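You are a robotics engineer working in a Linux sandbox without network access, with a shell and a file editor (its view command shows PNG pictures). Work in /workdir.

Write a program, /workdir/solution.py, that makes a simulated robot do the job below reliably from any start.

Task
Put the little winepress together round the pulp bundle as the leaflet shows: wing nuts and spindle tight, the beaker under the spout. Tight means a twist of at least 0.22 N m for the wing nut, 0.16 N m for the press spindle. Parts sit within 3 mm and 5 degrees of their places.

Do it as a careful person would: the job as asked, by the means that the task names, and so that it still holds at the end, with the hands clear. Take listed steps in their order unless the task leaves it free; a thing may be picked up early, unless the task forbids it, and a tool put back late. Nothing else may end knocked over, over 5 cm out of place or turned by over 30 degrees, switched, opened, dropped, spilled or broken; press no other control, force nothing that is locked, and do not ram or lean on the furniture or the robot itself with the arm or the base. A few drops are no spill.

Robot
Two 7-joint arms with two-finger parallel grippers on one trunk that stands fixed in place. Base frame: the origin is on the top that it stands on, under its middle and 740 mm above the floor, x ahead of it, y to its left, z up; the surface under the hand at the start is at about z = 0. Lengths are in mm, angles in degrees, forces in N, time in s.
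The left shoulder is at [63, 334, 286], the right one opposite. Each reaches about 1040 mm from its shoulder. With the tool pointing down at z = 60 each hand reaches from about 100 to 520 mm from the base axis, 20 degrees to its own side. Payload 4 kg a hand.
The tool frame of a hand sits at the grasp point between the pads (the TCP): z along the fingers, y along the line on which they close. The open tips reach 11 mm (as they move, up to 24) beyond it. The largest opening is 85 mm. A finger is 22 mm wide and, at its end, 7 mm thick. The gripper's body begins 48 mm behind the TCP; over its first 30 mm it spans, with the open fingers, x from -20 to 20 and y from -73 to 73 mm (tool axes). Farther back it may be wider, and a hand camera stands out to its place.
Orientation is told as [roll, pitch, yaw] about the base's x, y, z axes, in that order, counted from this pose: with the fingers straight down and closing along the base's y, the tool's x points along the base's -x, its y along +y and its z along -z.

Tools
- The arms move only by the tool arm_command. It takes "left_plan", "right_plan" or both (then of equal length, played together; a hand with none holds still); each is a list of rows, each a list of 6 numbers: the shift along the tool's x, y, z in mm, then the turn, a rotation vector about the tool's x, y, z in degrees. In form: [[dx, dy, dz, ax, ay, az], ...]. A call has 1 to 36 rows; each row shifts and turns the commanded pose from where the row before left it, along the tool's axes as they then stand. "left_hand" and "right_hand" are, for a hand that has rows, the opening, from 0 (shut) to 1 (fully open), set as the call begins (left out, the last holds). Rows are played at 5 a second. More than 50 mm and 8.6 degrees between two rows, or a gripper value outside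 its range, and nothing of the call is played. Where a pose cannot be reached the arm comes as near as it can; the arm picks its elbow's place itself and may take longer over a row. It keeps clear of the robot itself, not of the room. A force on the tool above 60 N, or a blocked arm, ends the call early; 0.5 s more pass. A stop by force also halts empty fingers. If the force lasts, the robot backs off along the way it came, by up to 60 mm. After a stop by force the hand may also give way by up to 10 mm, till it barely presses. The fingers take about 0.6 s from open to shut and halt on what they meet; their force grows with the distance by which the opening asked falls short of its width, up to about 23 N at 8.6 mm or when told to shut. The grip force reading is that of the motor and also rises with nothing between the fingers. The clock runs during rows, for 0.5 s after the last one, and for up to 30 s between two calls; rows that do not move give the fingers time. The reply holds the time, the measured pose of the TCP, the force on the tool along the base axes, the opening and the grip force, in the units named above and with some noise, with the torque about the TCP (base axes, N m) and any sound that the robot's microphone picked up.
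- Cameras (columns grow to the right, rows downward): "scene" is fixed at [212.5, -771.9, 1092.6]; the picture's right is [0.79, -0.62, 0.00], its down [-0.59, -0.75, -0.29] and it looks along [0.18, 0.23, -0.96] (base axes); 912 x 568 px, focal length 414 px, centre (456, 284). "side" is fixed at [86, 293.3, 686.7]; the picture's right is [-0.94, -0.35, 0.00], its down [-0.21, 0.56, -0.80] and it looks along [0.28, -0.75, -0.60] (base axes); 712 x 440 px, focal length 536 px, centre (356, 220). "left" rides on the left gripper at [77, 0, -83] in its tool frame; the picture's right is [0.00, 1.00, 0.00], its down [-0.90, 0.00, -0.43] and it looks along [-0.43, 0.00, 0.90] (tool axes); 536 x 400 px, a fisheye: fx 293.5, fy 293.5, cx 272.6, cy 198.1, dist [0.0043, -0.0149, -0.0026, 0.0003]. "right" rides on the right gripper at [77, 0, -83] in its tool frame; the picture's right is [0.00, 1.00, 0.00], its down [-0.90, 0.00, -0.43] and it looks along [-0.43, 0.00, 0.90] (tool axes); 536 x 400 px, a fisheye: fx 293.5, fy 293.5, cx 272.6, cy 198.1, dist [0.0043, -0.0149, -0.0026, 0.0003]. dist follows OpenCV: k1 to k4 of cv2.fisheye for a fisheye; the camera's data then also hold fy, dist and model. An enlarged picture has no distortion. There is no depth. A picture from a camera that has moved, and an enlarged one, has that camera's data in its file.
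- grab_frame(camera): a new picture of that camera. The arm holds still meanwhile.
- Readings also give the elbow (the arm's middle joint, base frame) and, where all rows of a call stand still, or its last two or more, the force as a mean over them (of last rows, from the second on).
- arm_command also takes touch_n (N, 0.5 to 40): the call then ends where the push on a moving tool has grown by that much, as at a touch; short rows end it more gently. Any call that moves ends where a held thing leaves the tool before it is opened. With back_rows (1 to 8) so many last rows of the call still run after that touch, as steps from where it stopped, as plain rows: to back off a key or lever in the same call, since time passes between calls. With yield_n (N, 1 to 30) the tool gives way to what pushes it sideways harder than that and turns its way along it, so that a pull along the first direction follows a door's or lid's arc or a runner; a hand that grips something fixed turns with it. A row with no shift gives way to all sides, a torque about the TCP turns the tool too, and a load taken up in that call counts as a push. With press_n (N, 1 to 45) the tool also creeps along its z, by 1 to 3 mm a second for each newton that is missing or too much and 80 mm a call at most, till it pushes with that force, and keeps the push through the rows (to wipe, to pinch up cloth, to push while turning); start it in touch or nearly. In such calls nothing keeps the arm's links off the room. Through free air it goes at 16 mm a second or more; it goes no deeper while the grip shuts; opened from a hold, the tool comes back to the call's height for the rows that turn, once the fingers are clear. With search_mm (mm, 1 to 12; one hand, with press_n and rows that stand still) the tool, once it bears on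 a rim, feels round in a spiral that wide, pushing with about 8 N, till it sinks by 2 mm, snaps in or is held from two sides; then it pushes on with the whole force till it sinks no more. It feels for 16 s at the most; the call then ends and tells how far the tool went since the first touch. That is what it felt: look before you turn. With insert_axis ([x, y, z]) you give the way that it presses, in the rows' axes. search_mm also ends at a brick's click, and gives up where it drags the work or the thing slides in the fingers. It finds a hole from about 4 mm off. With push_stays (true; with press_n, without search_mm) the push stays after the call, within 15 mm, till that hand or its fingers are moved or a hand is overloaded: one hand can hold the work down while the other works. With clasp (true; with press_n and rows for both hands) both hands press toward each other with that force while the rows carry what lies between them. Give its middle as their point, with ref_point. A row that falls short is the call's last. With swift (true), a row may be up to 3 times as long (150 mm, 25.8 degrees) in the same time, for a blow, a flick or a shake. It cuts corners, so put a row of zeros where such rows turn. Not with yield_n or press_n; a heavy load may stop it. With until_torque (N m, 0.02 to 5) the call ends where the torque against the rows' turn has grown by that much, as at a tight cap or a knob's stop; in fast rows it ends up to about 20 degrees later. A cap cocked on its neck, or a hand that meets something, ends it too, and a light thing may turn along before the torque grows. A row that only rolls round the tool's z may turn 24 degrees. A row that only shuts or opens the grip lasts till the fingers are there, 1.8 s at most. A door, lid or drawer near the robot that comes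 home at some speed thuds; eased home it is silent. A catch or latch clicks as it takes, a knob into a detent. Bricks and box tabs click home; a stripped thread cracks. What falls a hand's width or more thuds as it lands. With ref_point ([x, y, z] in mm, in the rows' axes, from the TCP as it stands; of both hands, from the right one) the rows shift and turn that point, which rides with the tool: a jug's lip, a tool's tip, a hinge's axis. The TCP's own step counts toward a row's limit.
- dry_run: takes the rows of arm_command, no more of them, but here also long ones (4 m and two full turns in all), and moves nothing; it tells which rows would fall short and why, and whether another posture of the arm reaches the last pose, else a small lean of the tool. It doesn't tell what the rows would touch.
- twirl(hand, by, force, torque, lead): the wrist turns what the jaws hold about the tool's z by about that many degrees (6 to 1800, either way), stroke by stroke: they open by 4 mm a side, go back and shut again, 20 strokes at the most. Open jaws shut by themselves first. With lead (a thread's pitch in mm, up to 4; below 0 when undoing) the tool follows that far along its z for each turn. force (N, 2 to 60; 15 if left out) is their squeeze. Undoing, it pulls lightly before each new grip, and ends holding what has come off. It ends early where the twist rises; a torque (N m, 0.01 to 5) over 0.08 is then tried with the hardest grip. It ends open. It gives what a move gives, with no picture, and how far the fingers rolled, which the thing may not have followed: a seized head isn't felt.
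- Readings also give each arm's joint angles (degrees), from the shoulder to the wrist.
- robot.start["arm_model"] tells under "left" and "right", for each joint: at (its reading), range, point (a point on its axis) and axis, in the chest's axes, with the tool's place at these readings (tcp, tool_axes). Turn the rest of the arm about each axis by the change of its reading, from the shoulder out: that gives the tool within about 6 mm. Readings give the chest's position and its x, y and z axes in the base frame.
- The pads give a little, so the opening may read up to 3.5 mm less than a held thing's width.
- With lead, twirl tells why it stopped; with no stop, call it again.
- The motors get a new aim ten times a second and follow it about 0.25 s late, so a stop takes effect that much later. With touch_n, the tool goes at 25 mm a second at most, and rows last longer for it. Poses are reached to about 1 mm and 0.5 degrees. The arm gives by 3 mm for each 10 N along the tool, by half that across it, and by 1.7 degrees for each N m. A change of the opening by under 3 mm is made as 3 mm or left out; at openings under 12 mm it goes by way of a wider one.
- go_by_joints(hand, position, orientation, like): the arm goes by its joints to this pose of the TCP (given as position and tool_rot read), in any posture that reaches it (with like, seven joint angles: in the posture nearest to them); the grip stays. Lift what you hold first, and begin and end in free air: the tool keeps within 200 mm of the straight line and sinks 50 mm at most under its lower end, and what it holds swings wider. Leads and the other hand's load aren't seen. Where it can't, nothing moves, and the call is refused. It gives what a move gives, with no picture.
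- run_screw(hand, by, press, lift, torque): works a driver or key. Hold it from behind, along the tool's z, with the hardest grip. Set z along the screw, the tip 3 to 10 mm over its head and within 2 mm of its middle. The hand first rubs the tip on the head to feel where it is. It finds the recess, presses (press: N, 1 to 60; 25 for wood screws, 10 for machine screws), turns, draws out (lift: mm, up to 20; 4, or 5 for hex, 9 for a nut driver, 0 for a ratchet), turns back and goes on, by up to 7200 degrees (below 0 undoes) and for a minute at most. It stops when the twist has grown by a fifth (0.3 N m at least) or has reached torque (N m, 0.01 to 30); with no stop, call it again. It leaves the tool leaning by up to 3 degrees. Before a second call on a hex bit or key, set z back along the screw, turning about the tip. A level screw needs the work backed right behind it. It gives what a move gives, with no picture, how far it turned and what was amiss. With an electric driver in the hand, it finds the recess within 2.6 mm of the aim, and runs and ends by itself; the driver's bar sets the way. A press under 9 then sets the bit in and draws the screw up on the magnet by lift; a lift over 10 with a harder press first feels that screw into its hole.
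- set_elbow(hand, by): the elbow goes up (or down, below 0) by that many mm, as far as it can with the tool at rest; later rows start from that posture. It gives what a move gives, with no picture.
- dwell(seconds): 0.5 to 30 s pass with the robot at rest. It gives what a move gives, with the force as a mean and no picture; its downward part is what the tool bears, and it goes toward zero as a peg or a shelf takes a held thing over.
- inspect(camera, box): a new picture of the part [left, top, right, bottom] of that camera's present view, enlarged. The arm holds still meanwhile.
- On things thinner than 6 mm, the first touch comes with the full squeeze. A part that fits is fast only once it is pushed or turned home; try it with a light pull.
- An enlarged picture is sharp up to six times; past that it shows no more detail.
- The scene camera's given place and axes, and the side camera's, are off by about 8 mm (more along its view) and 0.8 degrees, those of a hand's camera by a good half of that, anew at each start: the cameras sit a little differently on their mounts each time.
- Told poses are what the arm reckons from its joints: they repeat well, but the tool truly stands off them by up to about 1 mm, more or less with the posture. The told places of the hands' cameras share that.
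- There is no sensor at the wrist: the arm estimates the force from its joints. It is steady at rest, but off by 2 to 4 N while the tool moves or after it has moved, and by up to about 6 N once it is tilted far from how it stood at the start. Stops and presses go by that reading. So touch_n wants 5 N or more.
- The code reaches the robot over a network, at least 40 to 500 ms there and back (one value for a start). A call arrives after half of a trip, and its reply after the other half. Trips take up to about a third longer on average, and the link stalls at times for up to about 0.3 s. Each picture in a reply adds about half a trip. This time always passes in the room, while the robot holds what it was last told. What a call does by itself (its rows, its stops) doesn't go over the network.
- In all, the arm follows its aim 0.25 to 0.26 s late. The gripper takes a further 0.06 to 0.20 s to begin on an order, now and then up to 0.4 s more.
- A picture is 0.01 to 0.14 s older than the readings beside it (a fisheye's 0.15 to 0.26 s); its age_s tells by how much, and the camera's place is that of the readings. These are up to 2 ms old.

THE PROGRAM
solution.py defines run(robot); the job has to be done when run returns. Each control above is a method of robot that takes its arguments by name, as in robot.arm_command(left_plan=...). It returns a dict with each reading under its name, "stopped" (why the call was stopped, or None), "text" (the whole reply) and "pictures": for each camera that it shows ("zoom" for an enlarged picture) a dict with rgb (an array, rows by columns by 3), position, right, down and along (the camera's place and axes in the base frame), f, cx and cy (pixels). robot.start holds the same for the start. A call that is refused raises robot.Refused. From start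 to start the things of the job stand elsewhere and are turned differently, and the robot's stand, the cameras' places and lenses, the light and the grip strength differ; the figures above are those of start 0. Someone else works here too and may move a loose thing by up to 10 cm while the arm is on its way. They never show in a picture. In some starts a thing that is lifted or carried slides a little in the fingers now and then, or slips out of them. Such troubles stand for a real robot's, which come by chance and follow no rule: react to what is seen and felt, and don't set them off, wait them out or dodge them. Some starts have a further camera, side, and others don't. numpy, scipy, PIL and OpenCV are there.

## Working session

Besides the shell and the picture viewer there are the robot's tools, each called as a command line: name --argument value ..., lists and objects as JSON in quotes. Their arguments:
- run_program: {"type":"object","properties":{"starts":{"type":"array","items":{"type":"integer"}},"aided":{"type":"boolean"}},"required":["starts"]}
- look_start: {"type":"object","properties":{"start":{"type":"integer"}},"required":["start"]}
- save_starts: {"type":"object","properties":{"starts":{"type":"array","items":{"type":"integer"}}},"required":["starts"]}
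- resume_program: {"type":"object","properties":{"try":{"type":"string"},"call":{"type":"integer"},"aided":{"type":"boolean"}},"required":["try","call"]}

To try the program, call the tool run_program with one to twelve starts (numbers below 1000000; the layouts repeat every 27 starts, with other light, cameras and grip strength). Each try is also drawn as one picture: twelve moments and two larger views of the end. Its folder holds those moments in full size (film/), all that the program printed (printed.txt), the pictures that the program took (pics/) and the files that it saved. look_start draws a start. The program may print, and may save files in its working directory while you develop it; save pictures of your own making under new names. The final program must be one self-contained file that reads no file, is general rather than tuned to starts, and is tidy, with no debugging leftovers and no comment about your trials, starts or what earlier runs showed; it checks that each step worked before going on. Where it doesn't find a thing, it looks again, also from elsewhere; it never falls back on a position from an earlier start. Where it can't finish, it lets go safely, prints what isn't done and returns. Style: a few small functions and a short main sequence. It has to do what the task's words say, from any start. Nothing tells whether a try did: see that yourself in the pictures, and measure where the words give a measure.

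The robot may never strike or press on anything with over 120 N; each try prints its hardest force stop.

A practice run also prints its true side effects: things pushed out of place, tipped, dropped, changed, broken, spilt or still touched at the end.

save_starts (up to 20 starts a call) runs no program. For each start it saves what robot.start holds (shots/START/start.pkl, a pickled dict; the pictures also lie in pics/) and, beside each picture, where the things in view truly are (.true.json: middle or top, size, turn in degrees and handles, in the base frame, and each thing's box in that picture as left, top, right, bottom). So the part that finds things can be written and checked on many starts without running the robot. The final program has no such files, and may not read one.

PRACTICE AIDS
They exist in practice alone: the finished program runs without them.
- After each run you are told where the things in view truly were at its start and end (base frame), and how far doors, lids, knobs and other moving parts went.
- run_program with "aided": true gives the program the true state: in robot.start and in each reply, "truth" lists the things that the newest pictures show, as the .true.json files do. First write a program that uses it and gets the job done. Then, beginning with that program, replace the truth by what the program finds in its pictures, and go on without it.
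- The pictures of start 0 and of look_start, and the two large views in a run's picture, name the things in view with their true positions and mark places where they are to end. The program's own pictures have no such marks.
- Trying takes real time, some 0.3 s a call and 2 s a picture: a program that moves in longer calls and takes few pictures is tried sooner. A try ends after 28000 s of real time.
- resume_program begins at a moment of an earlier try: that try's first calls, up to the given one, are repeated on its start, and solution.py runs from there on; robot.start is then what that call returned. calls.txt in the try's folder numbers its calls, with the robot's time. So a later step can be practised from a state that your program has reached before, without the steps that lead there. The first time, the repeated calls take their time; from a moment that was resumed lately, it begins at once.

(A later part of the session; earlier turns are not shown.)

```bash
cd /workdir && ls && cat build.py && wc -l src/*.py && cat runs/016_start27/log.txt | head -60
```

```text
all_truth.txt
build.py
dv.py
g1.py
g2.py
g3.py
g4.py
geo.py
ld.py
lib0.py
lib1.py
mont.py
my
pics
runs
shots
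solution.py
src
start0
t1.py
tc.py
tcol.py
td.py
te.py
tj.py
tk.py
tp.py
ts.py
tt.py
tv.py
x1.py
x2.py
import glob,sys,re
# build.py [final] | build.py testfile
parts=[open(f).read() for f in sorted(glob.glob('src/[0-9]*.py'))]
src=''.join(parts)
if sys.argv[1:]==['final']:
    src=''.join(l for l in src.splitlines(True) if '#dev' not in l)
else:
    src+='\n\n'+open('src/dev.py').read()+''.join('\n\n'+open(f).read() for f in sys.argv[1:])
open('solution.py','w').write(src); compile(src,'solution.py','exec'); print(len(src.splitlines()),'lines')
   70 src/10_geometry.py
  162 src/20_shapes.py
  166 src/30_vision.py
  144 src/35_parts.py
  172 src/40_motion.py
  178 src/50_bench.py
   48 src/55_grips.py
   76 src/60_work.py
   16 src/dev.py
 1032 total
   t 8.0 0 joints [ 313.7 -612.1  400.4   -0.1   15.    41.7] err [ 0.3  0.6 -0.3  0.   0.   0.3] F [-0.6, 0.3, 1.0] Tz 0.17 w 85.1 J [-35, 10, 2, 80, 14, 93, -101] 
  travel [ 158.4 -697.1  400.    -0.    15.    15. ] cost 6 6 top 400.0
   t 10.0 6 {'right_hand': 1.0} [ 158.6 -697.4  399.9   -0.1   15.    15. ] err [-0.2 -0.4  0.1  0.1 -0.  -0. ] F [0.3, -1.5, 0.4] Tz 0.04 w 85.1 J [-50, 10, 16, 81, 12, 92, -98] 
  travel [ 314.3 -612.4  400.     0.    15.    42. ] cost 6 6 top 400.0
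   t 12.1 6 {'right_hand': 1.0} [ 314.1 -612.3  400.     0.1   15.    42.1] err [ 0.1  0.2  0.  -0.1  0.  -0.1] F [-1.4, -1.1, 0.9] Tz 0.08 w 85.1 J [-33, 10, 5, 80, 14, 93, -100] 
  travel [ 414.8 -466.2  400.     0.    15.    69. ] cost 6 6 top 400.0
   t 14.2 6 {'right_hand': 1.0} [ 414.7 -466.1  400.1    0.    15.1   69. ] err [-0.   0.1 -0.1  0.   0.1 -0. ] F [-0.4, -2.0, 1.3] Tz 0.05 w 85.1 J [-17, 11, -10, 80, 17, 93, -103] 
  travel [ 437.9 -290.3  400.     0.    15.    96. ] cost 6 6 top 400.0
   t 16.2 6 {'right_hand': 1.0} [ 437.9 -290.1  399.8    0.    15.2   96. ] err [-0.2 -0.   0.1  0.   0.2 -0. ] F [-0.9, -2.5, 0.3] Tz 0.16 w 85.1 J [1, 11, -21, 80, 19, 94, -106] 
  travel [ 378.7 -123.   400.     0.    15.   123. ] cost 6 6 top 400.0
   t 18.3 6 {'right_hand': 1.0} [ 378.9 -122.8  400.1    0.2   15.   123. ] err [-0.1 -0.3 -0.1 -0.2 -0.  -0. ] F [-0.3, -0.9, -0.1] Tz 0.09 w 85.1 J [18, 13, -35, 79, 22, 95, -108] 
  travel [250.   -0.9 400.    0.   15.  150. ] cost 6 6 top 400.0
   t 20.3 6 {'right_hand': 1.0} [250.1  -1.6 399.6  -0.2  15.1 150. ] err [ 0.3  0.5  0.5  0.2  0.1 -0. ] F [-1.5, -1.2, 0.5] Tz 0.04 w 85.1 J [38, 14, -44, 79, 24, 96, -111] 
  candidate base [ 437.7 -508.8    2.5    0.1   -0.2  -87.7] 0.53 0.48
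  candidate base [ 437.5 -508.4    2.6   -0.5    0.2 -168.6] 0.39 0.37
  candidate base [ 437.2 -509.     2.8    0.3    0.3   72.7] 0.33 0.31
  candidate base [ 436.7 -509.1    3.1    0.6   -0.4  151.9] 0.36 0.33
found base [ 437.7 -508.8    2.5    0.1   -0.2  -87.7]
  candidate leaflet [ 572.5 -258.    -0.7    0.2   -0.5   -2.9] 0.47 0.4
  candidate leaflet [ 572.5 -258.5   -0.8    0.1   -0.6   -3. ] 0.47 0.4
  candidate leaflet [ 574.9 -213.4    0.1   -0.1    0.    -3.1] 0.28 0.21
  candidate leaflet [ 570.9 -288.6    0.2    0.1    0.1   -3. ] 0.24 0.2
found leaflet [ 572.5 -258.5   -0.8    0.1   -0.6   -3. ]
  travel [ 408.1 -513.9  330.     0.    10.     9.7] cost 20 20 top 400.0
   t 31.8 20  [ 409.  -514.4  329.5    0.1   10.     9.6] err [-0.9 -0.7  0.4 -0.1 -0.   0.1] F [-0.5, -0.9, 0.2] Tz -0.03 w 85.1 J [-23, 18, 1, 82, 5, 89, -147] 
  travel [ 427.3 -537.   190.    -0.    10.    69.7] cost 10 10 top 330.0
   t 34.6 10  [ 427.7 -537.8  189.9    0.3    9.9   70. ] err [ 0.6 -0.7  0.2 -0.2 -0.1 -0.3] F [0.6, -1.9, 0.9] Tz 0.05 w 85.1 J [-28, 23, -8, 102, 16, 56, -98] 
  travel [ 456.8 -531.9  330.     0.    10.   129.7] cost 10 10 top 330.0
   t 37.4 10  [ 457.3 -532.4  329.9   -0.2   10.1  129.7] err [ 0.6 -0.1  0.2  0.2  0.1 -0. ] F [-1.2, -0.7, 0.7] Tz -0.03 w 85.1 J [-42, 14, -22, 89, 11, 70, -33] 
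  travel [ 467.3 -503.8  190.     0.    10.  -170.3] cost 10 10 top 330.0
   t 40.2 10  [ 468.2 -503.6  189.6    0.    10.1 -170. ] err [ 0.9 -0.   0.6  0.1  0.1 -0.3] F [-0.8, -0.8, 0.1] Tz 0.16 w 85.1 J [-54, 25, -36, 105, 12, 46, 23] 
  travel [ 448.1 -480.7  330.     0.    10.  -110.3] cost 10 10 top 330.0
   t 43.1 10  [ 448.9 -481.1  329.4    0.1   10.  -109.9] err [-0.2  0.9  0.6 -0.   0.  -0.4] F [-1.5, -0.4, -0.1] Tz 0.05 w 85.1 J [-66, 25, -57, 84, 11, 81, 80] 
calibration fits [0.65, 0.62, 0.63, 0.65, 0.64]
calibrated [0.3, -1.9, 2.3, -0.01, -0.16, -0.14, 0.76, -0.62, 0.0, 0.05, -0.02, 0.15] 0.45
  candidate rack [ 244.2 -217.4   -0.4    0.1    0.2   82.4] 0.41 0.38
  candidate rack [276.8 171.9   0.4  -0.1   0.2  -0.1] 0.49 0.25
  candidate rack [ 273.6 -221.4   -0.1    0.2    0.2   82.2] 0.21 0.15
  candidate rack [ 248.7 -221.6   -0.1    0.1   -0.2   87.1] 0.26 0.21
found rack [ 244.2 -217.4   -0.4    0.1    0.2   82.4]
  candidate block [ 368.5 -910.7    0.1   -0.    -0.    -0.5] 0.58 0.52
  candidate block [ 367.7 -893.1    0.1    0.    -0.     3.8] 0.23 0.17
  candidate block [373.  340.    0.1  -0.    0.    0.8] 0.22 0.12
  candidate block [248.9 -25.7  -0.2  -0.1   0.    0.1] 0.27 0.21
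found block [ 368.5 -910.7    0.1   -0.    -0.    -0.5]
  candidate beam [ 556.5 -824.8   -0.7   -0.     0.5   10.2] 0.58 0.55
  candidate beam [ 536.4 -828.4   -0.5   -0.1   -0.    10.6] 0.46 0.37
  candidate beam [ 576.  -821.1   -0.7   -0.     0.2   10.5] 0.45 0.36
  candidate beam [ 501.9 -834.7   -0.4   -0.1    0.2   10.5] 0.44 0.28
found beam [ 556.5 -824.8   -0.7   -0.     0.5   10.2]
  candidate hoop [ 442.  -134.1   -1.1    0.2   -0.    -0. ] 0.59 0.56
  candidate hoop [ 443.2 -149.7   -0.4   -0.1   -0.1    0. ] 0.32 0.24
  candidate hoop [ 456.5 -128.5   -0.2   -0.     0.1   -0. ] 0.29 0.25
  candidate hoop [ 426.5 -136.3   -0.1    0.     0.1    0. ] 0.33 0.26
found hoop [ 442.  -134.1   -1.1    0.2   -0.    -0. ]
  candidate follower [ 246.4 -851.4   -0.9    0.1   -0.    -0. ] 0.54 0.5
  candidate follower [ 247.4 -848.3    0.3   -1.     0.3   -0. ] 0.44 0.42
  candidate follower [ 246.2 -850.4   -0.6   -0.3   -0.2    0. ] 0.53 0.49
  candidate follower [ 246.5 -851.6   -0.9    0.1    0.1    0. ] 0.54 0.5
found follower [ 246.4 -851.4   -0.9    0.1   -0.    -0. ]
```

```bash
cd /workdir && cat src/00* src/10* src/20* src/30*
```

```text
"""Put the little winepress together with the right arm, guided by its hand camera.

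Parts are found by matching their edges to pictures. Poses are 4 x 4 matrices; lengths are
in mm and angles in degrees. A part's origin is the middle of its underside.
"""
from functools import lru_cache
from itertools import product

import cv2
import numpy as np
from scipy.optimize import least_squares
from scipy.spatial import ConvexHull
from scipy.spatial.transform import Rotation

norm = np.linalg.norm
inv = np.linalg.inv


class Failed(Exception):
    """A step did not work; the message says what went wrong."""


# ---------------------------------------------------------------- geometry

def pose(x=0, y=0, z=0, yaw=0, pitch=0, roll=0):
    T = np.eye(4)
    T[:3, :3] = Rotation.from_euler('xyz', [roll, pitch, yaw], degrees=True).as_matrix()
    T[:3, 3] = x, y, z
    return T


def step(rows):
    """The poses that rows of a shift and a rotation vector stand for."""
    rows = np.asarray(rows, float)
    T = np.zeros(rows.shape[:-1] + (4, 4))
    turns = Rotation.from_rotvec(np.radians(rows[..., 3:]).reshape(-1, 3)).as_matrix()
    T[..., :3, :3] = turns.reshape(rows.shape[:-1] + (3, 3))
    T[..., :3, 3], T[..., 3, 3] = rows[..., :3], 1
    return T


def gap(A, B):
    """The shift and the rotation vector that lead from A to B, in the axes of A."""
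    D = inv(A) @ B
    turn = Rotation.from_matrix(D[..., :3, :3]).as_rotvec()
    return np.concatenate([D[..., :3, 3], np.degrees(turn)], -1)


def placed(T, points):
    return points @ np.swapaxes(T[..., :3, :3], -1, -2) + T[..., None, :3, 3]


def raised(T, by):
    return pose(z=by) @ T


def bearing(v):
    return np.degrees(np.arctan2(v[..., 1], v[..., 0]))


def tilt(T):
    return np.degrees(np.arccos(np.clip(T[..., 2, 2], -1, 1)))


def level(T):
    """T, stood upright."""
    return pose(*T[:3, 3], bearing(T[:3, 0]))


DOWN = pose(pitch=180)


# ---------------------------------------------------------------- shapes

def circle(r, z, x=0, y=0, start=0, end=360, corners=48):
    a = np.radians(np.linspace(start, end, corners + 1))
    return np.column_stack([x + r * np.cos(a), y + r * np.sin(a), np.full_like(a, z)])


def rod(r, z0, z1, x=0, y=0):
    return np.vstack([circle(r, z, x, y, corners=int(np.clip(r, 16, 32)))[1:] for z in (z0, z1)])


def box(xs, ys, zs):
    return np.array(list(product(xs, ys, zs)), float)


def wall(r0, r1, z0, z1):
    """A ring, as convex pieces."""
    return [np.vstack([circle(r, z, 0, 0, a, a + 30, 2) for r in (r0, r1) for z in (z0, z1)])
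            for a in range(0, 360, 30)]


def dots(line, spacing):
    """Points spread along a line, each followed by the line's direction there."""
    line = np.asarray(line, float)
    pieces = np.diff(line, axis=0)
    lengths = norm(pieces, axis=1)
    ends = np.cumsum(lengths)
    count = max(1, round(ends[-1] / spacing))
    along = (np.arange(count) + 0.5) / count * ends[-1]
    i = np.searchsorted(ends, along)
    ways = pieces[i] / lengths[i, None]
    return np.hstack([line[i + 1] - ways * (ends[i] - along)[:, None], ways])


def creases(solid, spacing):
    """Dots on the edges of a convex solid, each followed by the two planes that meet there."""
    hull = ConvexHull(solid)
    planes = hull.equations
    return np.array([[*dot, *planes[i], *planes[j]]
                     for i, near in enumerate(hull.neighbors) for k, j in enumerate(near)
                     if j > i and planes[i, :3] @ planes[j, :3] < 0.9999
                     for dot in dots(solid[np.delete(hull.simplices[i], k)], spacing)])


class Shape:
    """Convex solids whose outlines show, further lines that show, and solids that only add bulk."""

    def __init__(self, outlined, lines=(), bulk=(), spacing=3):
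        self.solids = [*outlined, *bulk]
        self.creases = np.vstack([np.zeros((0, 14))] + [creases(solid, spacing) for solid in outlined])
        self.marks = np.vstack([np.zeros((0, 6))] + [dots(line, spacing) for line in lines])
        skin = np.vstack(self.solids + [creases(solid, 12)[:, :3] for solid in self.solids])
        self.skin = skin[np.unique(np.round(skin / 5), axis=0, return_index=True)[1]]
        faces = [np.unique(ConvexHull(solid).equations.round(3), axis=0) for solid in self.solids]
        self.faces = np.array([np.resize(f, (max(map(len, faces)), 4)) for f in faces])

    def outline(self, eye):
        """The points at which an eye may see an edge, and the edges' directions."""
        facing = self.creases[:, 6:].reshape(-1, 2, 4) @ [*eye, 1] > 0
        edges = np.vstack([self.marks, self.creases[facing[:, 0] != facing[:, 1], :6]])
        return edges[:, :3], edges[:, 3:]

    def hides(self, points, eye, grown):
        """Which points are behind this shape as seen from eye, if it is grown by so much."""
        normals, offsets = self.faces[..., :3], self.faces[..., 3] - grown
        a, b = np.tensordot(points, normals, (1, 2)) + offsets, normals @ eye + offsets
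        t = a / (a - b + 1e-9)
        enter, leave = np.where(a > 0, t, 0).max(2), np.where(b > 0, t, 1).min(2)
        return ((enter < leave) & ~((a > 0) & (b > 0)).any(2)).any(1)


class Group:
    """Shapes that move as one, each with its pose in their common frame."""

    def __init__(self, members):
        self.members = members

    def outline(self, eye):
        pieces = [(X, *shape.outline(placed(inv(X), eye[None])[0])) for shape, X in self.members]
        return (np.vstack([placed(X, points) for X, points, _ in pieces]),
                np.vstack([ways @ X[:3, :3].T for X, _, ways in pieces]))

    def hides(self, points, eye, grown):
        return np.any([shape.hides(placed(inv(X), points), placed(inv(X), eye[None])[0], grown)
                       for shape, X in self.members], axis=0)


def finger_reach(width):
    """How far the fingertips stand out beyond the TCP."""
    return 24.3 - 57 * (1 - np.cos(np.arcsin(width / 114 - 0.099)))


@lru_cache(None)
def gripper(width):
    tip, y = finger_reach(width), width / 2
    solids = [box((-20, 20), (-45, 45), (-106, -50)), box((-56, 0), (-19, 19), (-127, -83)),
              box((0, 78), (-45, 45), (-180, -140)), rod(44, -310, -104),
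              np.vstack([box((89, 101), (-15, 15), (-90, -122)), box((30, 80), (-15, 15), (-104, -122))])]
    for s in (-1, 1):
        solids += [np.vstack([box((-11, 11), (s * y, s * (y + 7)), (tip,)),
                              box((-11, 11), (s * y, s * (y + 14)), (tip - 14, tip - 38))]),
                   np.vstack([box((-17, 17), (s * y, s * (y + 26)), (tip - 40,)),
                              box((-19, 19), (s * 5, s * (64 + width / 9)), (-60, -90))])]
    return Shape([], bulk=solids)


def press_shape():
    posts = [rod(*sizes, x) for x in (-125, 125) for sizes in ((8, 46, 172), (4, 172, 202))]
    bulk = [rod(91.8, 50, 70), rod(72, 70, 76), box((-34, 34), (-147, -70), (0, 4)),
            box((-30, 30), (-88, -70), (4, 50)), box((-11, 11), (-111, -88), (53, 66)),
            box((-139, 139), (-17, 17), (18, 46))] + [box((x, x + 24), (-95, 95), (0, 34)) for x in (-137, 113)]
    lines = [circle(r, 70, start=-80, end=260) for r in (87.7, 91.8)]
    lines += [circle(r, 4, 0, -116, 150, 390) for r in (24.5, 27.8)]
    lines += [[(-34, -105, 4), (-34, -147, 4), (34, -147, 4), (34, -105, 4)]]
    for slot, (y, z, half) in product(SLOTS, ((-4.7, 18.3, 16), (4.6, 18.3, 16), (11.1, 20.6, 23))):
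        lines.append(placed(slot, box((-half, half), (y,), (z,))))
    return Shape(posts, lines, bulk, 6)


def stave_shape():
    solid = np.vstack([box((-17, 17), (-3, 3), (2.5, 91.5)), box((-15.5, 15.5), (-4.5, 4.5), (2.5, 91.5)),
                       box((-14.5, 14.5), (-2.5, 2.5), (0, 94))])
    return Shape([solid], spacing=2.5)


def beam_shape():
    holes = [circle(r, 18, x) for r, x in ((6, 0), (14.5, 0), (4.5, -125), (4.5, 125))]
    top = box((-141, 141), (-17, 17), (18,))[[0, 1, 3, 2, 0]]
    return Shape([box((-141, 141), (-17, 17), (0, 18))], [top, *holes])


def nut_shape():
    corners = (9, 3), (19, 5.5), (23, 14.5), (21, 22.5), (14.3, 22.7), (9, 13)
    wings = [np.array([(s * x, y, z) for x, z in corners for y in (-2, 2)]) for s in (-1, 1)]
    return Shape([rod(9.4, 0, 12.6), *wings], [circle(4.3, 0), circle(4.3, 12.6), circle(9.4, 12.6)], spacing=1.5)


def spindle_shape():
    bar = np.vstack([box((-28, 28), (-4, 4), (59, 69)), box((-24, 24), (-8, 8), (59, 69)),
                     box((-24, 24), (-4, 4), (55, 73)), box((-26.8, 26.8), (-6.8, 6.8), (56.5, 71.5))])
    pilot = np.vstack([rod(3, 0, 1), rod(5, 3, 22)])
    return Shape([bar, pilot, rod(6.4, 21, 52), rod(10.5, 52, 73)], spacing=2)


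def leaflet_shape():
    sheet = np.array([(149, 210, 257), (0, 210, 0), (0, -210, 0), (149, -210, 257)])
    return Shape([], [sheet], [np.vstack([sheet, box((240,), (-210, 210), (0,))])], 10)


SLOTS = [pose(yaw=40 * k - 160) @ pose(0, 59.5, 58) for k in range(9)]
PRESS, STAVE, BEAM, NUT, SPINDLE = press_shape(), stave_shape(), beam_shape(), nut_shape(), spindle_shape()
BUNDLE = Shape([np.vstack([rod(49.5, 12, 24), rod(42, 2, 32)])], [circle(10.5, 55)], [rod(10.5, 32, 55)], 2)
HOOP = Shape([], [circle(56.2, 19), circle(70.5, 19), circle(70.5, 0)],
             wall(56.2, 70.5, 16, 19) + wall(68, 70.5, 0, 16), 4)
FOLLOWER = Shape([rod(52, 0, 13), rod(20, 13, 42)], [circle(52, 13), circle(13, 45)])
BEAKER = Shape([rod(24, 0, 38)], [circle(24, 38), circle(21.5, 38)], spacing=2)
BLOCK = Shape([box((-27.7, 27.7), (-27.7, 27.7), (0, 30))], [circle(7.8, 30)])
RACK = Shape([box((-79, 79), (-65, 65), (0, 20))], spacing=5)
LEAFLET = leaflet_shape()
TRUNK = Shape([], bulk=[rod(50, 0, 150), rod(25, 0, 900), rod(55, 0, 330, 60, -330), rod(55, 0, 330, 60, 330)])


# ---------------------------------------------------------------- pictures

def camera_pose(picture):
    T = np.eye(4)
    T[:3] = np.column_stack([picture[key] for key in ('right', 'down', 'along', 'position')])
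    return T


def to_pixels(lens, points):
    """Where points given in the camera's axes show in its picture."""
    xy, depth = points[..., :2], points[..., 2:]
    if lens.get('model') == 'fisheye':
        r = np.hypot(xy[..., :1], xy[..., 1:]) + 1e-9
        angle = np.minimum(np.arctan2(r, depth), 1.3)
        xy = xy / r * angle * np.polyval([*lens['dist'][::-1], 1], angle ** 2)
    else:
        xy = xy / np.maximum(depth, 1)
    return xy * (lens['f'], lens.get('fy', lens['f'])) + (lens['cx'], lens['cy'])


def sample(image, pixels):
    flat = pixels.reshape(-1, pixels.shape[-2], 2).astype(np.float32)
    values = cv2.remap(image, flat, None, cv2.INTER_LINEAR, borderMode=cv2.BORDER_REPLICATE)
    return values.reshape(pixels.shape[:-1] + image.shape[2:])


def blurred(image, sigma):
    return cv2.GaussianBlur(image, (0, 0), sigma)


def edge_field(image):
    """For each pixel the doubled direction across its edge: a vector of length 1 on a clear one."""
    gx, gy = (cv2.Sobel(blurred(image, 0.7), -1, *d) for d in ((1, 0), (0, 1)))
    energy = (gx ** 2 + gy ** 2).sum(2)
    scale = cv2.dilate(energy, np.ones((3, 3))) + 0.02 + 4 * np.median(energy)
    return np.dstack([(gx ** 2 - gy ** 2).sum(2), (2 * gx * gy).sum(2)]) / scale[..., None]


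def doubled(normals):
    x, y = normals.T
    return np.column_stack([x * x - y * y, 2 * x * y])


class View:
    """A picture of the hand camera."""

    mount = np.eye(4)  # the camera on the tool, as told
    error = np.eye(4)  # how it truly stands off that

    def __init__(self, picture, width):
        self.lens, self.told = picture, camera_pose(picture)
        self.tool = self.told @ inv(View.mount)
        self.gripper = gripper(round(width))
        self.image = np.log(picture['rgb'].astype(np.float32) + 25)
        self.field = edge_field(self.image)

    @property
    def camera(self):
        return self.told @ View.error

    def pixels(self, X, points):
        return to_pixels(self.lens, placed(inv(self.camera) @ X, points))

    def shows(self, points, things=()):
        """Which points are in the picture, and hidden neither by the gripper nor by things."""
        uv, eye = self.pixels(np.eye(4), points), self.camera[:3, 3]
        free = ((uv > 4) & (uv < np.array(self.image.shape[1::-1]) - 5)).all(1)
        for shape, X, grown in [(self.gripper, self.tool, 1)] + [(*thing, -0.4) for thing in things]:
            free[free] = ~shape.hides(placed(inv(X), points[free]), placed(inv(X), eye[None])[0], grown)
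        return free

    def edges(self, shape, X, others):
        """The edge points of a shape at X that show, and the normals of the edges in the picture."""
        points, ways = shape.outline((inv(X) @ self.camera)[:3, 3])
        shown = self.shows(placed(X, points), [(shape, X), *others])
        points, ways = points[shown], ways[shown]
        along = self.pixels(X, points + 0.1 * ways) - self.pixels(X, points)
        return points, along[:, ::-1] * (1, -1) / (norm(along, axis=1, keepdims=True) + 1e-9)

    def offsets(self, uv, normals, reach):
        """How far along their normals the nearest edges lie from uv, and how much each is worth."""
        t = np.arange(-reach - 1.5, reach + 1.6, 0.5)
        at = uv[:, None] + t[:, None] * normals[:, None]
        profile = sum(sample(self.image, at + s * normals[:, None, ::-1] * (1, -1)) for s in (-1.5, 0, 1.5)) / 3
        slope = norm(profile[:, 4:] - profile[:, :-4], axis=2)
        left, mid, right, t = slope[:, :-2], slope[:, 1:-1], slope[:, 2:], t[3:-3]
        peaks = np.where((mid >= left) & (mid > right), mid, 0)
        best = np.arange(len(uv)), (np.sqrt(peaks) * np.exp(-(t / reach) ** 2)).argmax(1)
        offset = t[best[1]] + 0.25 * ((left - right) / np.minimum(left - 2 * mid + right, -1e-6))[best].clip(-1, 1)
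        return offset, peaks[best] ** 2 / (peaks[best] ** 2 + 0.004) / (1 + (3 * offset / reach) ** 2)


def agreement(views, edges, poses, blur=0.7):
    """How well edge points, carried to each of the poses, lie on like edges of the pictures."""
    total = sum((sample(blurred(view.field, blur), view.pixels(poses, points)) * doubled(normals)).sum((-1, -2))
                for view, (points, normals) in zip(views, edges) if len(points))
    return total / max(30, sum(len(points) for points, _ in edges)) + np.zeros(poses.shape[:-2])


def refine(shape, views, others, place, d, spread):
    """Gauss-Newton steps that draw the edges of a shape at place(d) onto those in the pictures."""
    for reach in (4, 3, 2, 2):
        matrix, vector = np.diag(spread ** -2.0), -d / spread ** 2
        poses = place(d + np.vstack([np.zeros(6), 0.05 * np.eye(6)]))
        for view in views:
            points, normals = view.edges(shape, poses[0], others)
            if len(points):
                uv = view.pixels(poses, points)
                offset, weight = view.offsets(uv[0], normals, reach)
                slopes = ((uv[1:] - uv[0]) * normals).sum(2) / 0.05
                matrix += slopes * weight @ slopes.T
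                vector += slopes * weight @ offset
        d = d + np.linalg.solve(matrix, vector)
    return d


def fit(shape, X, views, spread, others=(), pivot=None):
    """The pose near X where a shape matches the pictures best, and how well it does (0 to 1).

    spread tells how far off X may be, along and about the axes of pivot (or its own).
    """
    pivot, spread = X if pivot is None else pivot, np.maximum(spread, 0.01)
    random = np.random.default_rng(0)

    def place(d):
        return pivot @ step(d) @ inv(pivot) @ X

    best = np.zeros((1, 6))
    for share in (1, 0.45, 0.2, 0.1):
        edges = [view.edges(shape, place(best[0]), others) for view in views]
        every = sum(len(points) for points, _ in edges) // 200 + 1
        edges = [(points[::every], normals[::every]) for points, normals in edges]
        view, points = max(zip(views, (points for points, _ in edges)), key=lambda pair: len(pair[1]))
        if len(points) < 4:
            return X, 0
        noise = random.normal(size=(1200, 6)) * spread * share
        scatter = view.pixels(place(best[0] + noise[:50]), points).std(0).mean()
        tries = np.vstack([best, np.resize(best, noise.shape) + noise])
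        scores = agreement(views, edges, place(tries), np.clip(scatter / 5, 0.8, 5))
        best = tries[np.argsort(-scores * (1 - 0.008 * ((tries / spread) ** 2).sum(1)))[:30]]
    X = place(refine(shape, views, others, place, best[0], spread))
    return X, float(agreement(views, [view.edges(shape, X, others) for view in views], X))


def calibrate(views, press):
    """Find how the camera truly sits from several views of the press; returns the press's pose."""
    press = pose(*press[:2, 3], 0, bearing(press[:3, 0]))
    fits = [(view, *fit(PRESS, press, [view], (6, 6, 5, 0.7, 0.7, 2))) for view in views]
    log('calibration fits', [round(q, 2) for _, _, q in fits])  #dev
    fits = [(view, X, view.edges(PRESS, X, ())[0]) for view, X, quality in fits if quality > 0.42]
    if len(fits) < 3:
        raise Failed('the pictures do not show the base clearly')
    seen = [(view, points, view.pixels(X, points)) for view, X, points in fits]
    spread = np.array([5, 5, 5, 0.6, 0.6, 0.6, 10, 10, 0.3, 0.1, 0.1, 5])

    def misfit(d):
        View.error = step(d[:6])
        errors = [view.pixels(press @ step(d[6:]), points) - uv for view, points, uv in seen]
        return np.concatenate([error.ravel() / 8 for error in errors] + [d / spread])

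    d = least_squares(misfit, np.zeros(12), loss='soft_l1').x
    log('calibrated', d.round(2).tolist(), round(abs(misfit(d)[:-12]).mean() * 8, 2))  #dev
    View.error = step(d[:6])
    return press @ step(d[6:])cat: 'src/00*': No such file or directory
```

```bash
cd /workdir && cat src/35* src/40*
```

```text
# ---------------------------------------------------------------- the parts, and finding them

class Kind:
    """A kind of part.

    tint is its hue, saturation and brightness against the table, each with its scatter, and spots
    are points that show it. It looks the same after a turn by period (0: by any). rests are the
    ways in which it can lie, give or take slack in mm and degrees. Each pinch is a frame between
    the pads with its y along their closing, the width there, how far the fingertips go below it,
    and how far they may lean.
    """

    def __init__(self, name, shape, tint, spots, period=0, pinches=(), rests=(np.eye(4),), slack=0.4):
        self.name, self.shape, self.tint, self.spots = name, shape, np.array(tint), np.array(spots, float)
        self.period, self.pinches, self.rests, self.slack = period, pinches, rests, slack
        self.middle = (shape.skin.min(0) + shape.skin.max(0)) / 2
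        self.radius = norm(shape.skin - self.middle, axis=1).max()

    def pivot(self, X):
        """The middle of such a part at X, with the table's axes."""
        return pose(*placed(X, self.middle[None])[0])

    def likeness(self, colours):
        """How much colours (logarithms, against the table) look like this kind: 0 to 1."""
        red, green, blue = np.moveaxis(colours, -1, 0)
        hue = np.degrees(np.arctan2(blue - green, red - green))
        offsets = np.stack([(hue - self.tint[0, 0] + 180) % 360 - 180,
                            np.hypot(red - green, blue - green) - self.tint[1, 0],
                            (red + green + blue) / 3 - self.tint[2, 0]], -1)
        return np.exp(-0.5 * ((offsets / self.tint[:, 1]) ** 2).sum(-1)).astype(np.float32)

    def stances(self):
        """The poses in which such a part can rest with its middle over the origin."""
        for rest in self.rests:
            rest = pose(*-self.pivot(rest)[:2, 3]) @ rest
            period = self.period if tilt(rest) < 45 else 360
            for yaw in np.linspace(0, period, int(np.radians(period) * self.radius / 6) + 1, endpoint=False):
                yield pose(yaw=yaw) @ rest

    def fit(self, X, views, others, reach, slack=None):
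        """The pose of such a part that lies within about reach of X, and how well it matches."""
        slack = slack or self.slack
        turn = np.degrees(reach / self.radius) if self.period or tilt(X) > 45 else 0
        return fit(self.shape, X, views, (reach, reach, slack, slack, slack, turn), others, self.pivot(X))


def all_round(frame, *pinch, by=15, over=180):
    return [(pose(yaw=yaw) @ frame, *pinch) for yaw in range(0, over, by)]


ANY = (0, 1000)
OAK = (-51, 9), (0.44, 0.16), ANY
KINDS = {kind.name: kind for kind in (
    Kind('base', PRESS, ((-12, 10), (0.5, 0.2), ANY), circle(89, 70, corners=12), 360),
    Kind('leaflet', LEAFLET, ((-47, 20), (0.14, 0.1), (0.05, 0.4)), box((10,), range(-200, 201, 25), (17,)), 360),
    Kind('rack', RACK, OAK, box((-70, -26, 26, 70), (-60, -24, 24, 60), (20,)), 180),
    Kind('block', BLOCK, OAK, box((-20, 20), (-20, 20), (30,)), 90),
    Kind('beam', BEAM, ((-9, 10), (0.78, 0.25), ANY), box((-135, -90, -40, 40, 90, 135), (-10, 10), (18,)), 180,
         [(pose(z=10), 34, 7, 30)]),
    Kind('hoop', HOOP, (ANY, (0.07, 0.15), (0.15, 0.5)), circle(63, 19, corners=12), 0,
         all_round(pose(0, 63, 14), 15, 4, 20, over=360)),
    Kind('follower', FOLLOWER, ((-37, 10), (0.41, 0.15), (-0.67, 0.35)), circle(40, 13, corners=12), 0,
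         all_round(pose(z=34), 40, 8, 40)),
    Kind('bundle', BUNDLE, ((-5, 18), (0.27, 0.12), ANY), circle(32, 32, corners=12), 0,
         all_round(pose(z=47), 20.5, 8, 40), (pose(z=4),), 3),
    Kind('stave', STAVE, OAK, box((-12, 0, 12), (0,), (10, 47, 84)), 180,
         [(pose(z=84), 9, 10, 45)], (pose(z=4.5, roll=90),), 1),
    Kind('beaker', BEAKER, ((60, 55), (0.08, 0.1), (-0.42, 0.25)), circle(22, 34, corners=12), 0,
         all_round(pose(z=30), 48, 6, 45) + all_round(pose(0, 22.7, 32), 3, 6, 30, over=360)),
    Kind('spindle', SPINDLE, (ANY, (0.11, 0.12), (-0.95, 0.25)), box((-22, -11, 0, 11, 22), (0,), (65,)), 180,
         [(pose(z=64, yaw=90), 56, 8, 50)], (pose(z=5, roll=85),), 3),
    Kind('nut', NUT, ((-67, 10), (0.65, 0.25), ANY), [(-17, 0, 14), (0, 0, 6), (17, 0, 14)], 180,
         [(pose(z=14.5, yaw=90), 46, 7.5, 45)], (pose(z=9.4, roll=90),), 2),
)}
POCKETS = [pose(x, y, 5) for x in (-52, 0, 52) for y in (-48, 0, 48)]
IN_BLOCK = [pose(z=5, yaw=yaw) for yaw in range(0, 180, 15)]


class Part:
    def __init__(self, kind, X):
        self.kind, self.X, self.done = kind, X, False

    @property
    def skin(self):
        return placed(self.X, self.kind.shape.skin)


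class Chart:
    """The table as seen from straight above, put together from several views."""

    cell = 3
    grid = np.stack(np.meshgrid(np.arange(-90, 750, cell), np.arange(-1030, 362, cell), [0.0]), -1)[:, :, 0]

    def __init__(self, views, things):
        self.views, self.things = views, things
        self.layer = lru_cache(None)(self.draw_layer)
        self.table = np.zeros(3)
        self.table = np.median(self.draw_layer(0)[60:-60, 20:-80, 2:].reshape(-1, 3), axis=0)
        bare = blurred((np.ptp(self.layer(0)[..., 2:], axis=2) < 0.18).astype(np.float32), 4) > 0.8
        patches = cv2.findContours(bare.astype(np.uint8), cv2.RETR_EXTERNAL, cv2.CHAIN_APPROX_SIMPLE)[0]
        self.top = cv2.fillConvexPoly(np.zeros(bare.shape), cv2.convexHull(max(patches, key=cv2.contourArea)), 1)

    def draw_layer(self, z):
        """The edge field and the colours in the plane at height z."""
        total, weight = 0, 0
        coarse = self.grid[2::4, 2::4] + (0, 0, z)
        for view in self.views:
            image = sample(blurred(view.image, 0.6), view.pixels(pose(z=z), self.grid)) - self.table.astype(np.float32)
            seen = view.shows(coarse.reshape(-1, 3), self.things).reshape(coarse.shape[:2])
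            seen = seen * (400 / norm(coarse - view.camera[:3, 3], axis=2)) ** 4
            seen = cv2.resize(cv2.erode(seen, np.ones((2, 2))), image.shape[1::-1])[..., None]
            total, weight = total + np.dstack([edge_field(image), image]) * seen, weight + seen
        return (total / (weight + 1e-3)).astype(np.float32)

    def likeness(self, kind, X):
        """How well the colours at a pose suit a kind of part."""
        colours = [sample(self.layer(6 * round(p[2] / 6)), (p[None, :2] - self.grid[0, 0, :2]) / self.cell)[0, 2:]
                   for p in placed(X, kind.spots)]
        return kind.likeness(np.array(colours)).mean()

    def matches(self, kind, room, count):
        """The free places at which the chart looks most like a part of that kind."""
        def at(maps, point):
            x, y = np.round(point[:2] / self.cell).astype(int)
            return np.roll(maps(6 * round(point[2] / 6)), (-y, -x), (0, 1))

        tints = lru_cache(None)(lambda z: kind.likeness(self.layer(z)[..., 2:]))
        edges = lru_cache(None)(lambda z: blurred(self.layer(z)[..., :2], 0.7))
        stances, scores = list(kind.stances()), []
        for X in stances:
            points, ways = kind.shape.outline(placed(inv(X), np.array([[0, 0, 600]]))[0])
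            points, ways = placed(X, points), ways @ X[:3, :3].T
            use = np.flatnonzero((abs(ways[:, 2]) < 0.5) & (points[:, 2] < 105))
            use = use[::len(use) // 40 + 1]
            outline = sum(at(edges, p) @ d for p, d in zip(points[use], -doubled(ways[use, :2]).astype(np.float32)))
            scores.append(outline / len(use) * sum(at(tints, p) for p in placed(X, kind.spots)) / len(kind.spots))
        best, which, found = np.max(scores, 0) * self.top * (room.height(self.grid) < 10), np.argmax(scores, 0), []
        for _ in range(count):
            cell = np.unravel_index(best.argmax(), best.shape)
            found.append(pose(*self.grid[cell]) @ stances[which[cell]])
            cv2.circle(best, (int(cell[1]), int(cell[0])), 6, 0, -1)
        return found


# ---------------------------------------------------------------- the arm

SHOULDER = np.array([60, -330, 286])
UPPER_ARM, FOREARM, HAND = 421, 314, 310
MAP_CORNER, MAP_CELL, MAP_SIZE = np.array([-200, -1200]), 2, (900, 600)


def joints(T):
    """The joint angles (7 x ...) at which the arm reaches tool poses T with its elbow up."""
    def turn(a, b, axis):
        return np.arctan2((np.cross(a, b) * axis).sum(-1), (a * b).sum(-1))

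    way = T[..., :3, 2]
    wrist = T[..., :3, 3] - HAND * way - SHOULDER
    span = norm(wrist, axis=-1)
    swing = np.arctan2(wrist[..., 1], wrist[..., 0])
    elbow = np.arccos(np.clip((span ** 2 - UPPER_ARM ** 2 - FOREARM ** 2) / (2 * UPPER_ARM * FOREARM), -1, 1))
    lift = np.arccos(wrist[..., 2] / span) - np.arctan2(FOREARM * np.sin(elbow), UPPER_ARM + FOREARM * np.cos(elbow))
    out = np.sin(lift + elbow)
    forearm = np.stack([out * np.cos(swing), out * np.sin(swing), np.cos(lift + elbow)], -1)
    across = np.stack([-np.sin(swing), np.cos(swing), 0 * swing], -1)
    hinge = np.cross(forearm, way)
    bend = np.arctan2(norm(hinge, axis=-1), (forearm * way).sum(-1))
    return np.degrees([swing, lift, 0 * swing, elbow, turn(across, hinge, -forearm), bend,
                       turn(hinge, -T[..., :3, 1], -way)])


def strain(T):
    """How awkward tool poses are for the arm: infinite out of reach, 0 in easy reach."""
    swing, _, _, elbow, twist, bend, spin = joints(T)
    slack = np.array([(143.5 - elbow) / 10, (elbow - 10) / 25, (113 - bend) / 15, (bend - 12) / 15,
                      (150 - abs(twist)) / 50, (165 - abs(spin)) / 50, (150 - abs(swing)) / 30])
    return np.where(slack.min(0) > 0, (np.clip(1 - slack, 0, 1) ** 2).sum(0), np.inf)


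def line(A, B, mm=45, degrees=8):
    """Poses after A on the straight way to B."""
    d = gap(A, B)
    count = int(max(norm(d[:3]) / mm, norm(d[3:]) / degrees)) + 1
    return A @ step(np.outer(np.arange(1, count + 1) / count, d))


def to_polar(T):
    """A tool pose as radius and bearing from the shoulder, height, lean about x and y, and yaw."""
    offset, axis = T[:3, 3] - SHOULDER, np.cross([0, 0, -1], T[:3, 2])
    lean = axis / (norm(axis) + 1e-9) * (180 - tilt(T))
    yaw = bearing((inv(step([0, 0, 0, *lean])) @ T @ DOWN)[:3, 0])
    return np.array([norm(offset[:2]), bearing(offset), T[2, 3], lean[0], lean[1], yaw])


def from_polar(p):
    r, swing, z, lean_x, lean_y, yaw = np.transpose(p)
    x, y, o = SHOULDER[0] + r * np.cos(np.radians(swing)), SHOULDER[1] + r * np.sin(np.radians(swing)), 0 * r
    return step(np.stack([x, y, z, lean_x, lean_y, o], -1)) @ step(np.stack([o, o, o, o, o, yaw], -1)) @ DOWN


def overhead(p, height, lean):
    """Polar pose p lifted to height, with that share of its lean, and drawn into easy reach."""
    p = np.array([p[0], p[1], max(p[2], height), p[3] * lean, p[4] * lean, p[5]])
    radii = p[0] + np.array(sorted(range(-250, 251, 10), key=abs))
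    elbows = joints(from_polar([[r, *p[1:]] for r in radii]))[3]
    p[0] = radii[np.argmax((elbows > 22) & (elbows < 141) & (radii > 130))]
    return p


def routes(A, B):
    """Ways from A to B: up, round the shoulder and down again."""
    a, b = to_polar(A), to_polar(B)
    for height, lean, wrap in product((0, 160, 230, 290, 350, 400), (1, 0), (0, 360, -360)):
        end = b + [0, 0, 0, 0, 0, wrap]
        if abs(end[5] - a[5]) > 400:
            continue
        corners, path = [a, overhead(a, height, lean), overhead(end, height, lean), end], [A[None]]
        for p, q in zip(corners, corners[1:]):
            fine = from_polar(np.linspace(p, q, 9))
            d = gap(fine[:-1], fine[1:])
            count = int(np.ceil(8 * max(norm(d[:, :3], axis=1).max() / 45, norm(d[:, 3:], axis=1).max() / 8.2) - 0.01))
            path += [from_polar(np.linspace(p, q, count + 1))] * (count > 0)
        yield np.concatenate(path)


class Room:
    """How high things stand on the table, as a map with a close margin and one with a wide one."""

    def __init__(self, things):
        heights = np.zeros(MAP_SIZE, np.float32)
        solids = [placed(X, solid) for shape, X in things for solid in shape.solids]
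        for solid in sorted(solids, key=lambda s: s[:, 2].max()):
            cells = np.round((solid[:, :2] - MAP_CORNER) / MAP_CELL).astype(np.int32)
            cv2.fillConvexPoly(heights, cv2.convexHull(cells), float(solid[:, 2].max()))
        self.close, self.wide = (cv2.dilate(heights, cv2.getStructuringElement(cv2.MORPH_ELLIPSE, (n, n))) + above
                                 for n, above in ((3, 1), (17, 14)))

    def height(self, points, wide=False):
        cells = np.round((points[..., :2] - MAP_CORNER) / MAP_CELL).astype(int)
        cells = np.clip(cells, 0, np.array(MAP_SIZE[::-1]) - 1)
        return (self.wide if wide else self.close)[cells[..., 1], cells[..., 0]]

    def hits(self, T, points, wide=False):
        """Whether the points, carried to each of the poses T, would touch anything."""
        at = placed(T, points)
        return (at[..., 2] < self.height(at, wide)).any(-1)

    def cost(self, path, points):
        """The length of a path, with more for close passes; infinite if it is barred."""
        if np.isinf(strain(path[2:])).any() or (abs(np.diff(joints(path[2:])[[4, 6]])) > 60).any():
            return np.inf
        fine = (path[:-1, None] @ step(gap(path[:-1], path[1:])[:, None] * [[0], [1 / 3], [2 / 3]])).reshape(-1, 4, 4)
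        clear_of_ends = np.minimum(*(norm(gap(end, fine), axis=1) for end in path[[0, -1]]))
        if self.hits(fine[clear_of_ends > 12], points).any():
            return np.inf
        return len(path) + 3 * self.hits(fine[clear_of_ends > 40], points, wide=True).sum()


class Hand:
    """The right hand: where it is, where it was sent, and its moves."""

    def __init__(self, robot):
        self.robot = robot
        self.read(robot.start)
        self.aim = self.at

    def read(self, reply):
        roll, pitch, yaw = reply['right_tool_rot']
        self.at = pose(*reply['right_position'], yaw, pitch, roll) @ DOWN
        self.width, self.twist = reply['right_grip_width'], reply['right_torque'][2]
        self.reply = reply  #dev
        return reply['stopped']

    def rows(self, path):
        return gap(np.concatenate([[self.aim], path[:-1]]), np.array(path)).tolist()

    def play(self, path, width=None, **options):
        """Run through the poses of path. Returns why the move was stopped, or None."""
        if width is not None:
            options['right_hand'] = width / 85
        for first in range(0, len(path), 36):
            start, part = self.aim, path[first:first + 36]
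            stopped = self.read(self.robot.arm_command(right_plan=self.rows(part), **options))
            self.aim = part[-1]
            trace(self, len(part), options)  #dev
            if stopped and 'measured one' not in stopped:
                fine = np.concatenate([line(A, B, 0.2, 0.2) for A, B in zip([start, *part], part)])
                self.aim = fine[norm(gap(self.at, fine), axis=1).argmin()]
            if 'measured one' in (stopped or '') or norm(gap(self.aim, self.at)) > 4:
                self.aim = self.at
            if stopped:
                return stopped
        return None

    def move(self, goal, mm=45, **options):
        return self.play(line(self.aim, goal, mm), **options)

    def grip(self, width):
        self.play([self.aim], width)
        return self.width

    def can_follow(self, path):
        every = len(path) // 36 + 1
        reply = self.robot.dry_run(right_plan=self.rows(path[::-1][::every][::-1]))
        if 'fall short' in reply['text']: log('  dry run:', reply['text'][:300])  #dev
        return 'fall short' not in reply['text']

    def go_by_joints(self, goal):
        """Go to goal, in free air, and end with the elbow up."""
        turn = Rotation.from_matrix((goal @ DOWN)[:3, :3]).as_euler('xyz', degrees=True)
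        stopped = self.read(self.robot.go_by_joints(
            hand='right', position=goal[:3, 3].tolist(), orientation=turn.tolist(), like=joints(goal).tolist()))
        self.aim = self.at if stopped else goal
        trace(self, 0, 'joints')  #dev
```

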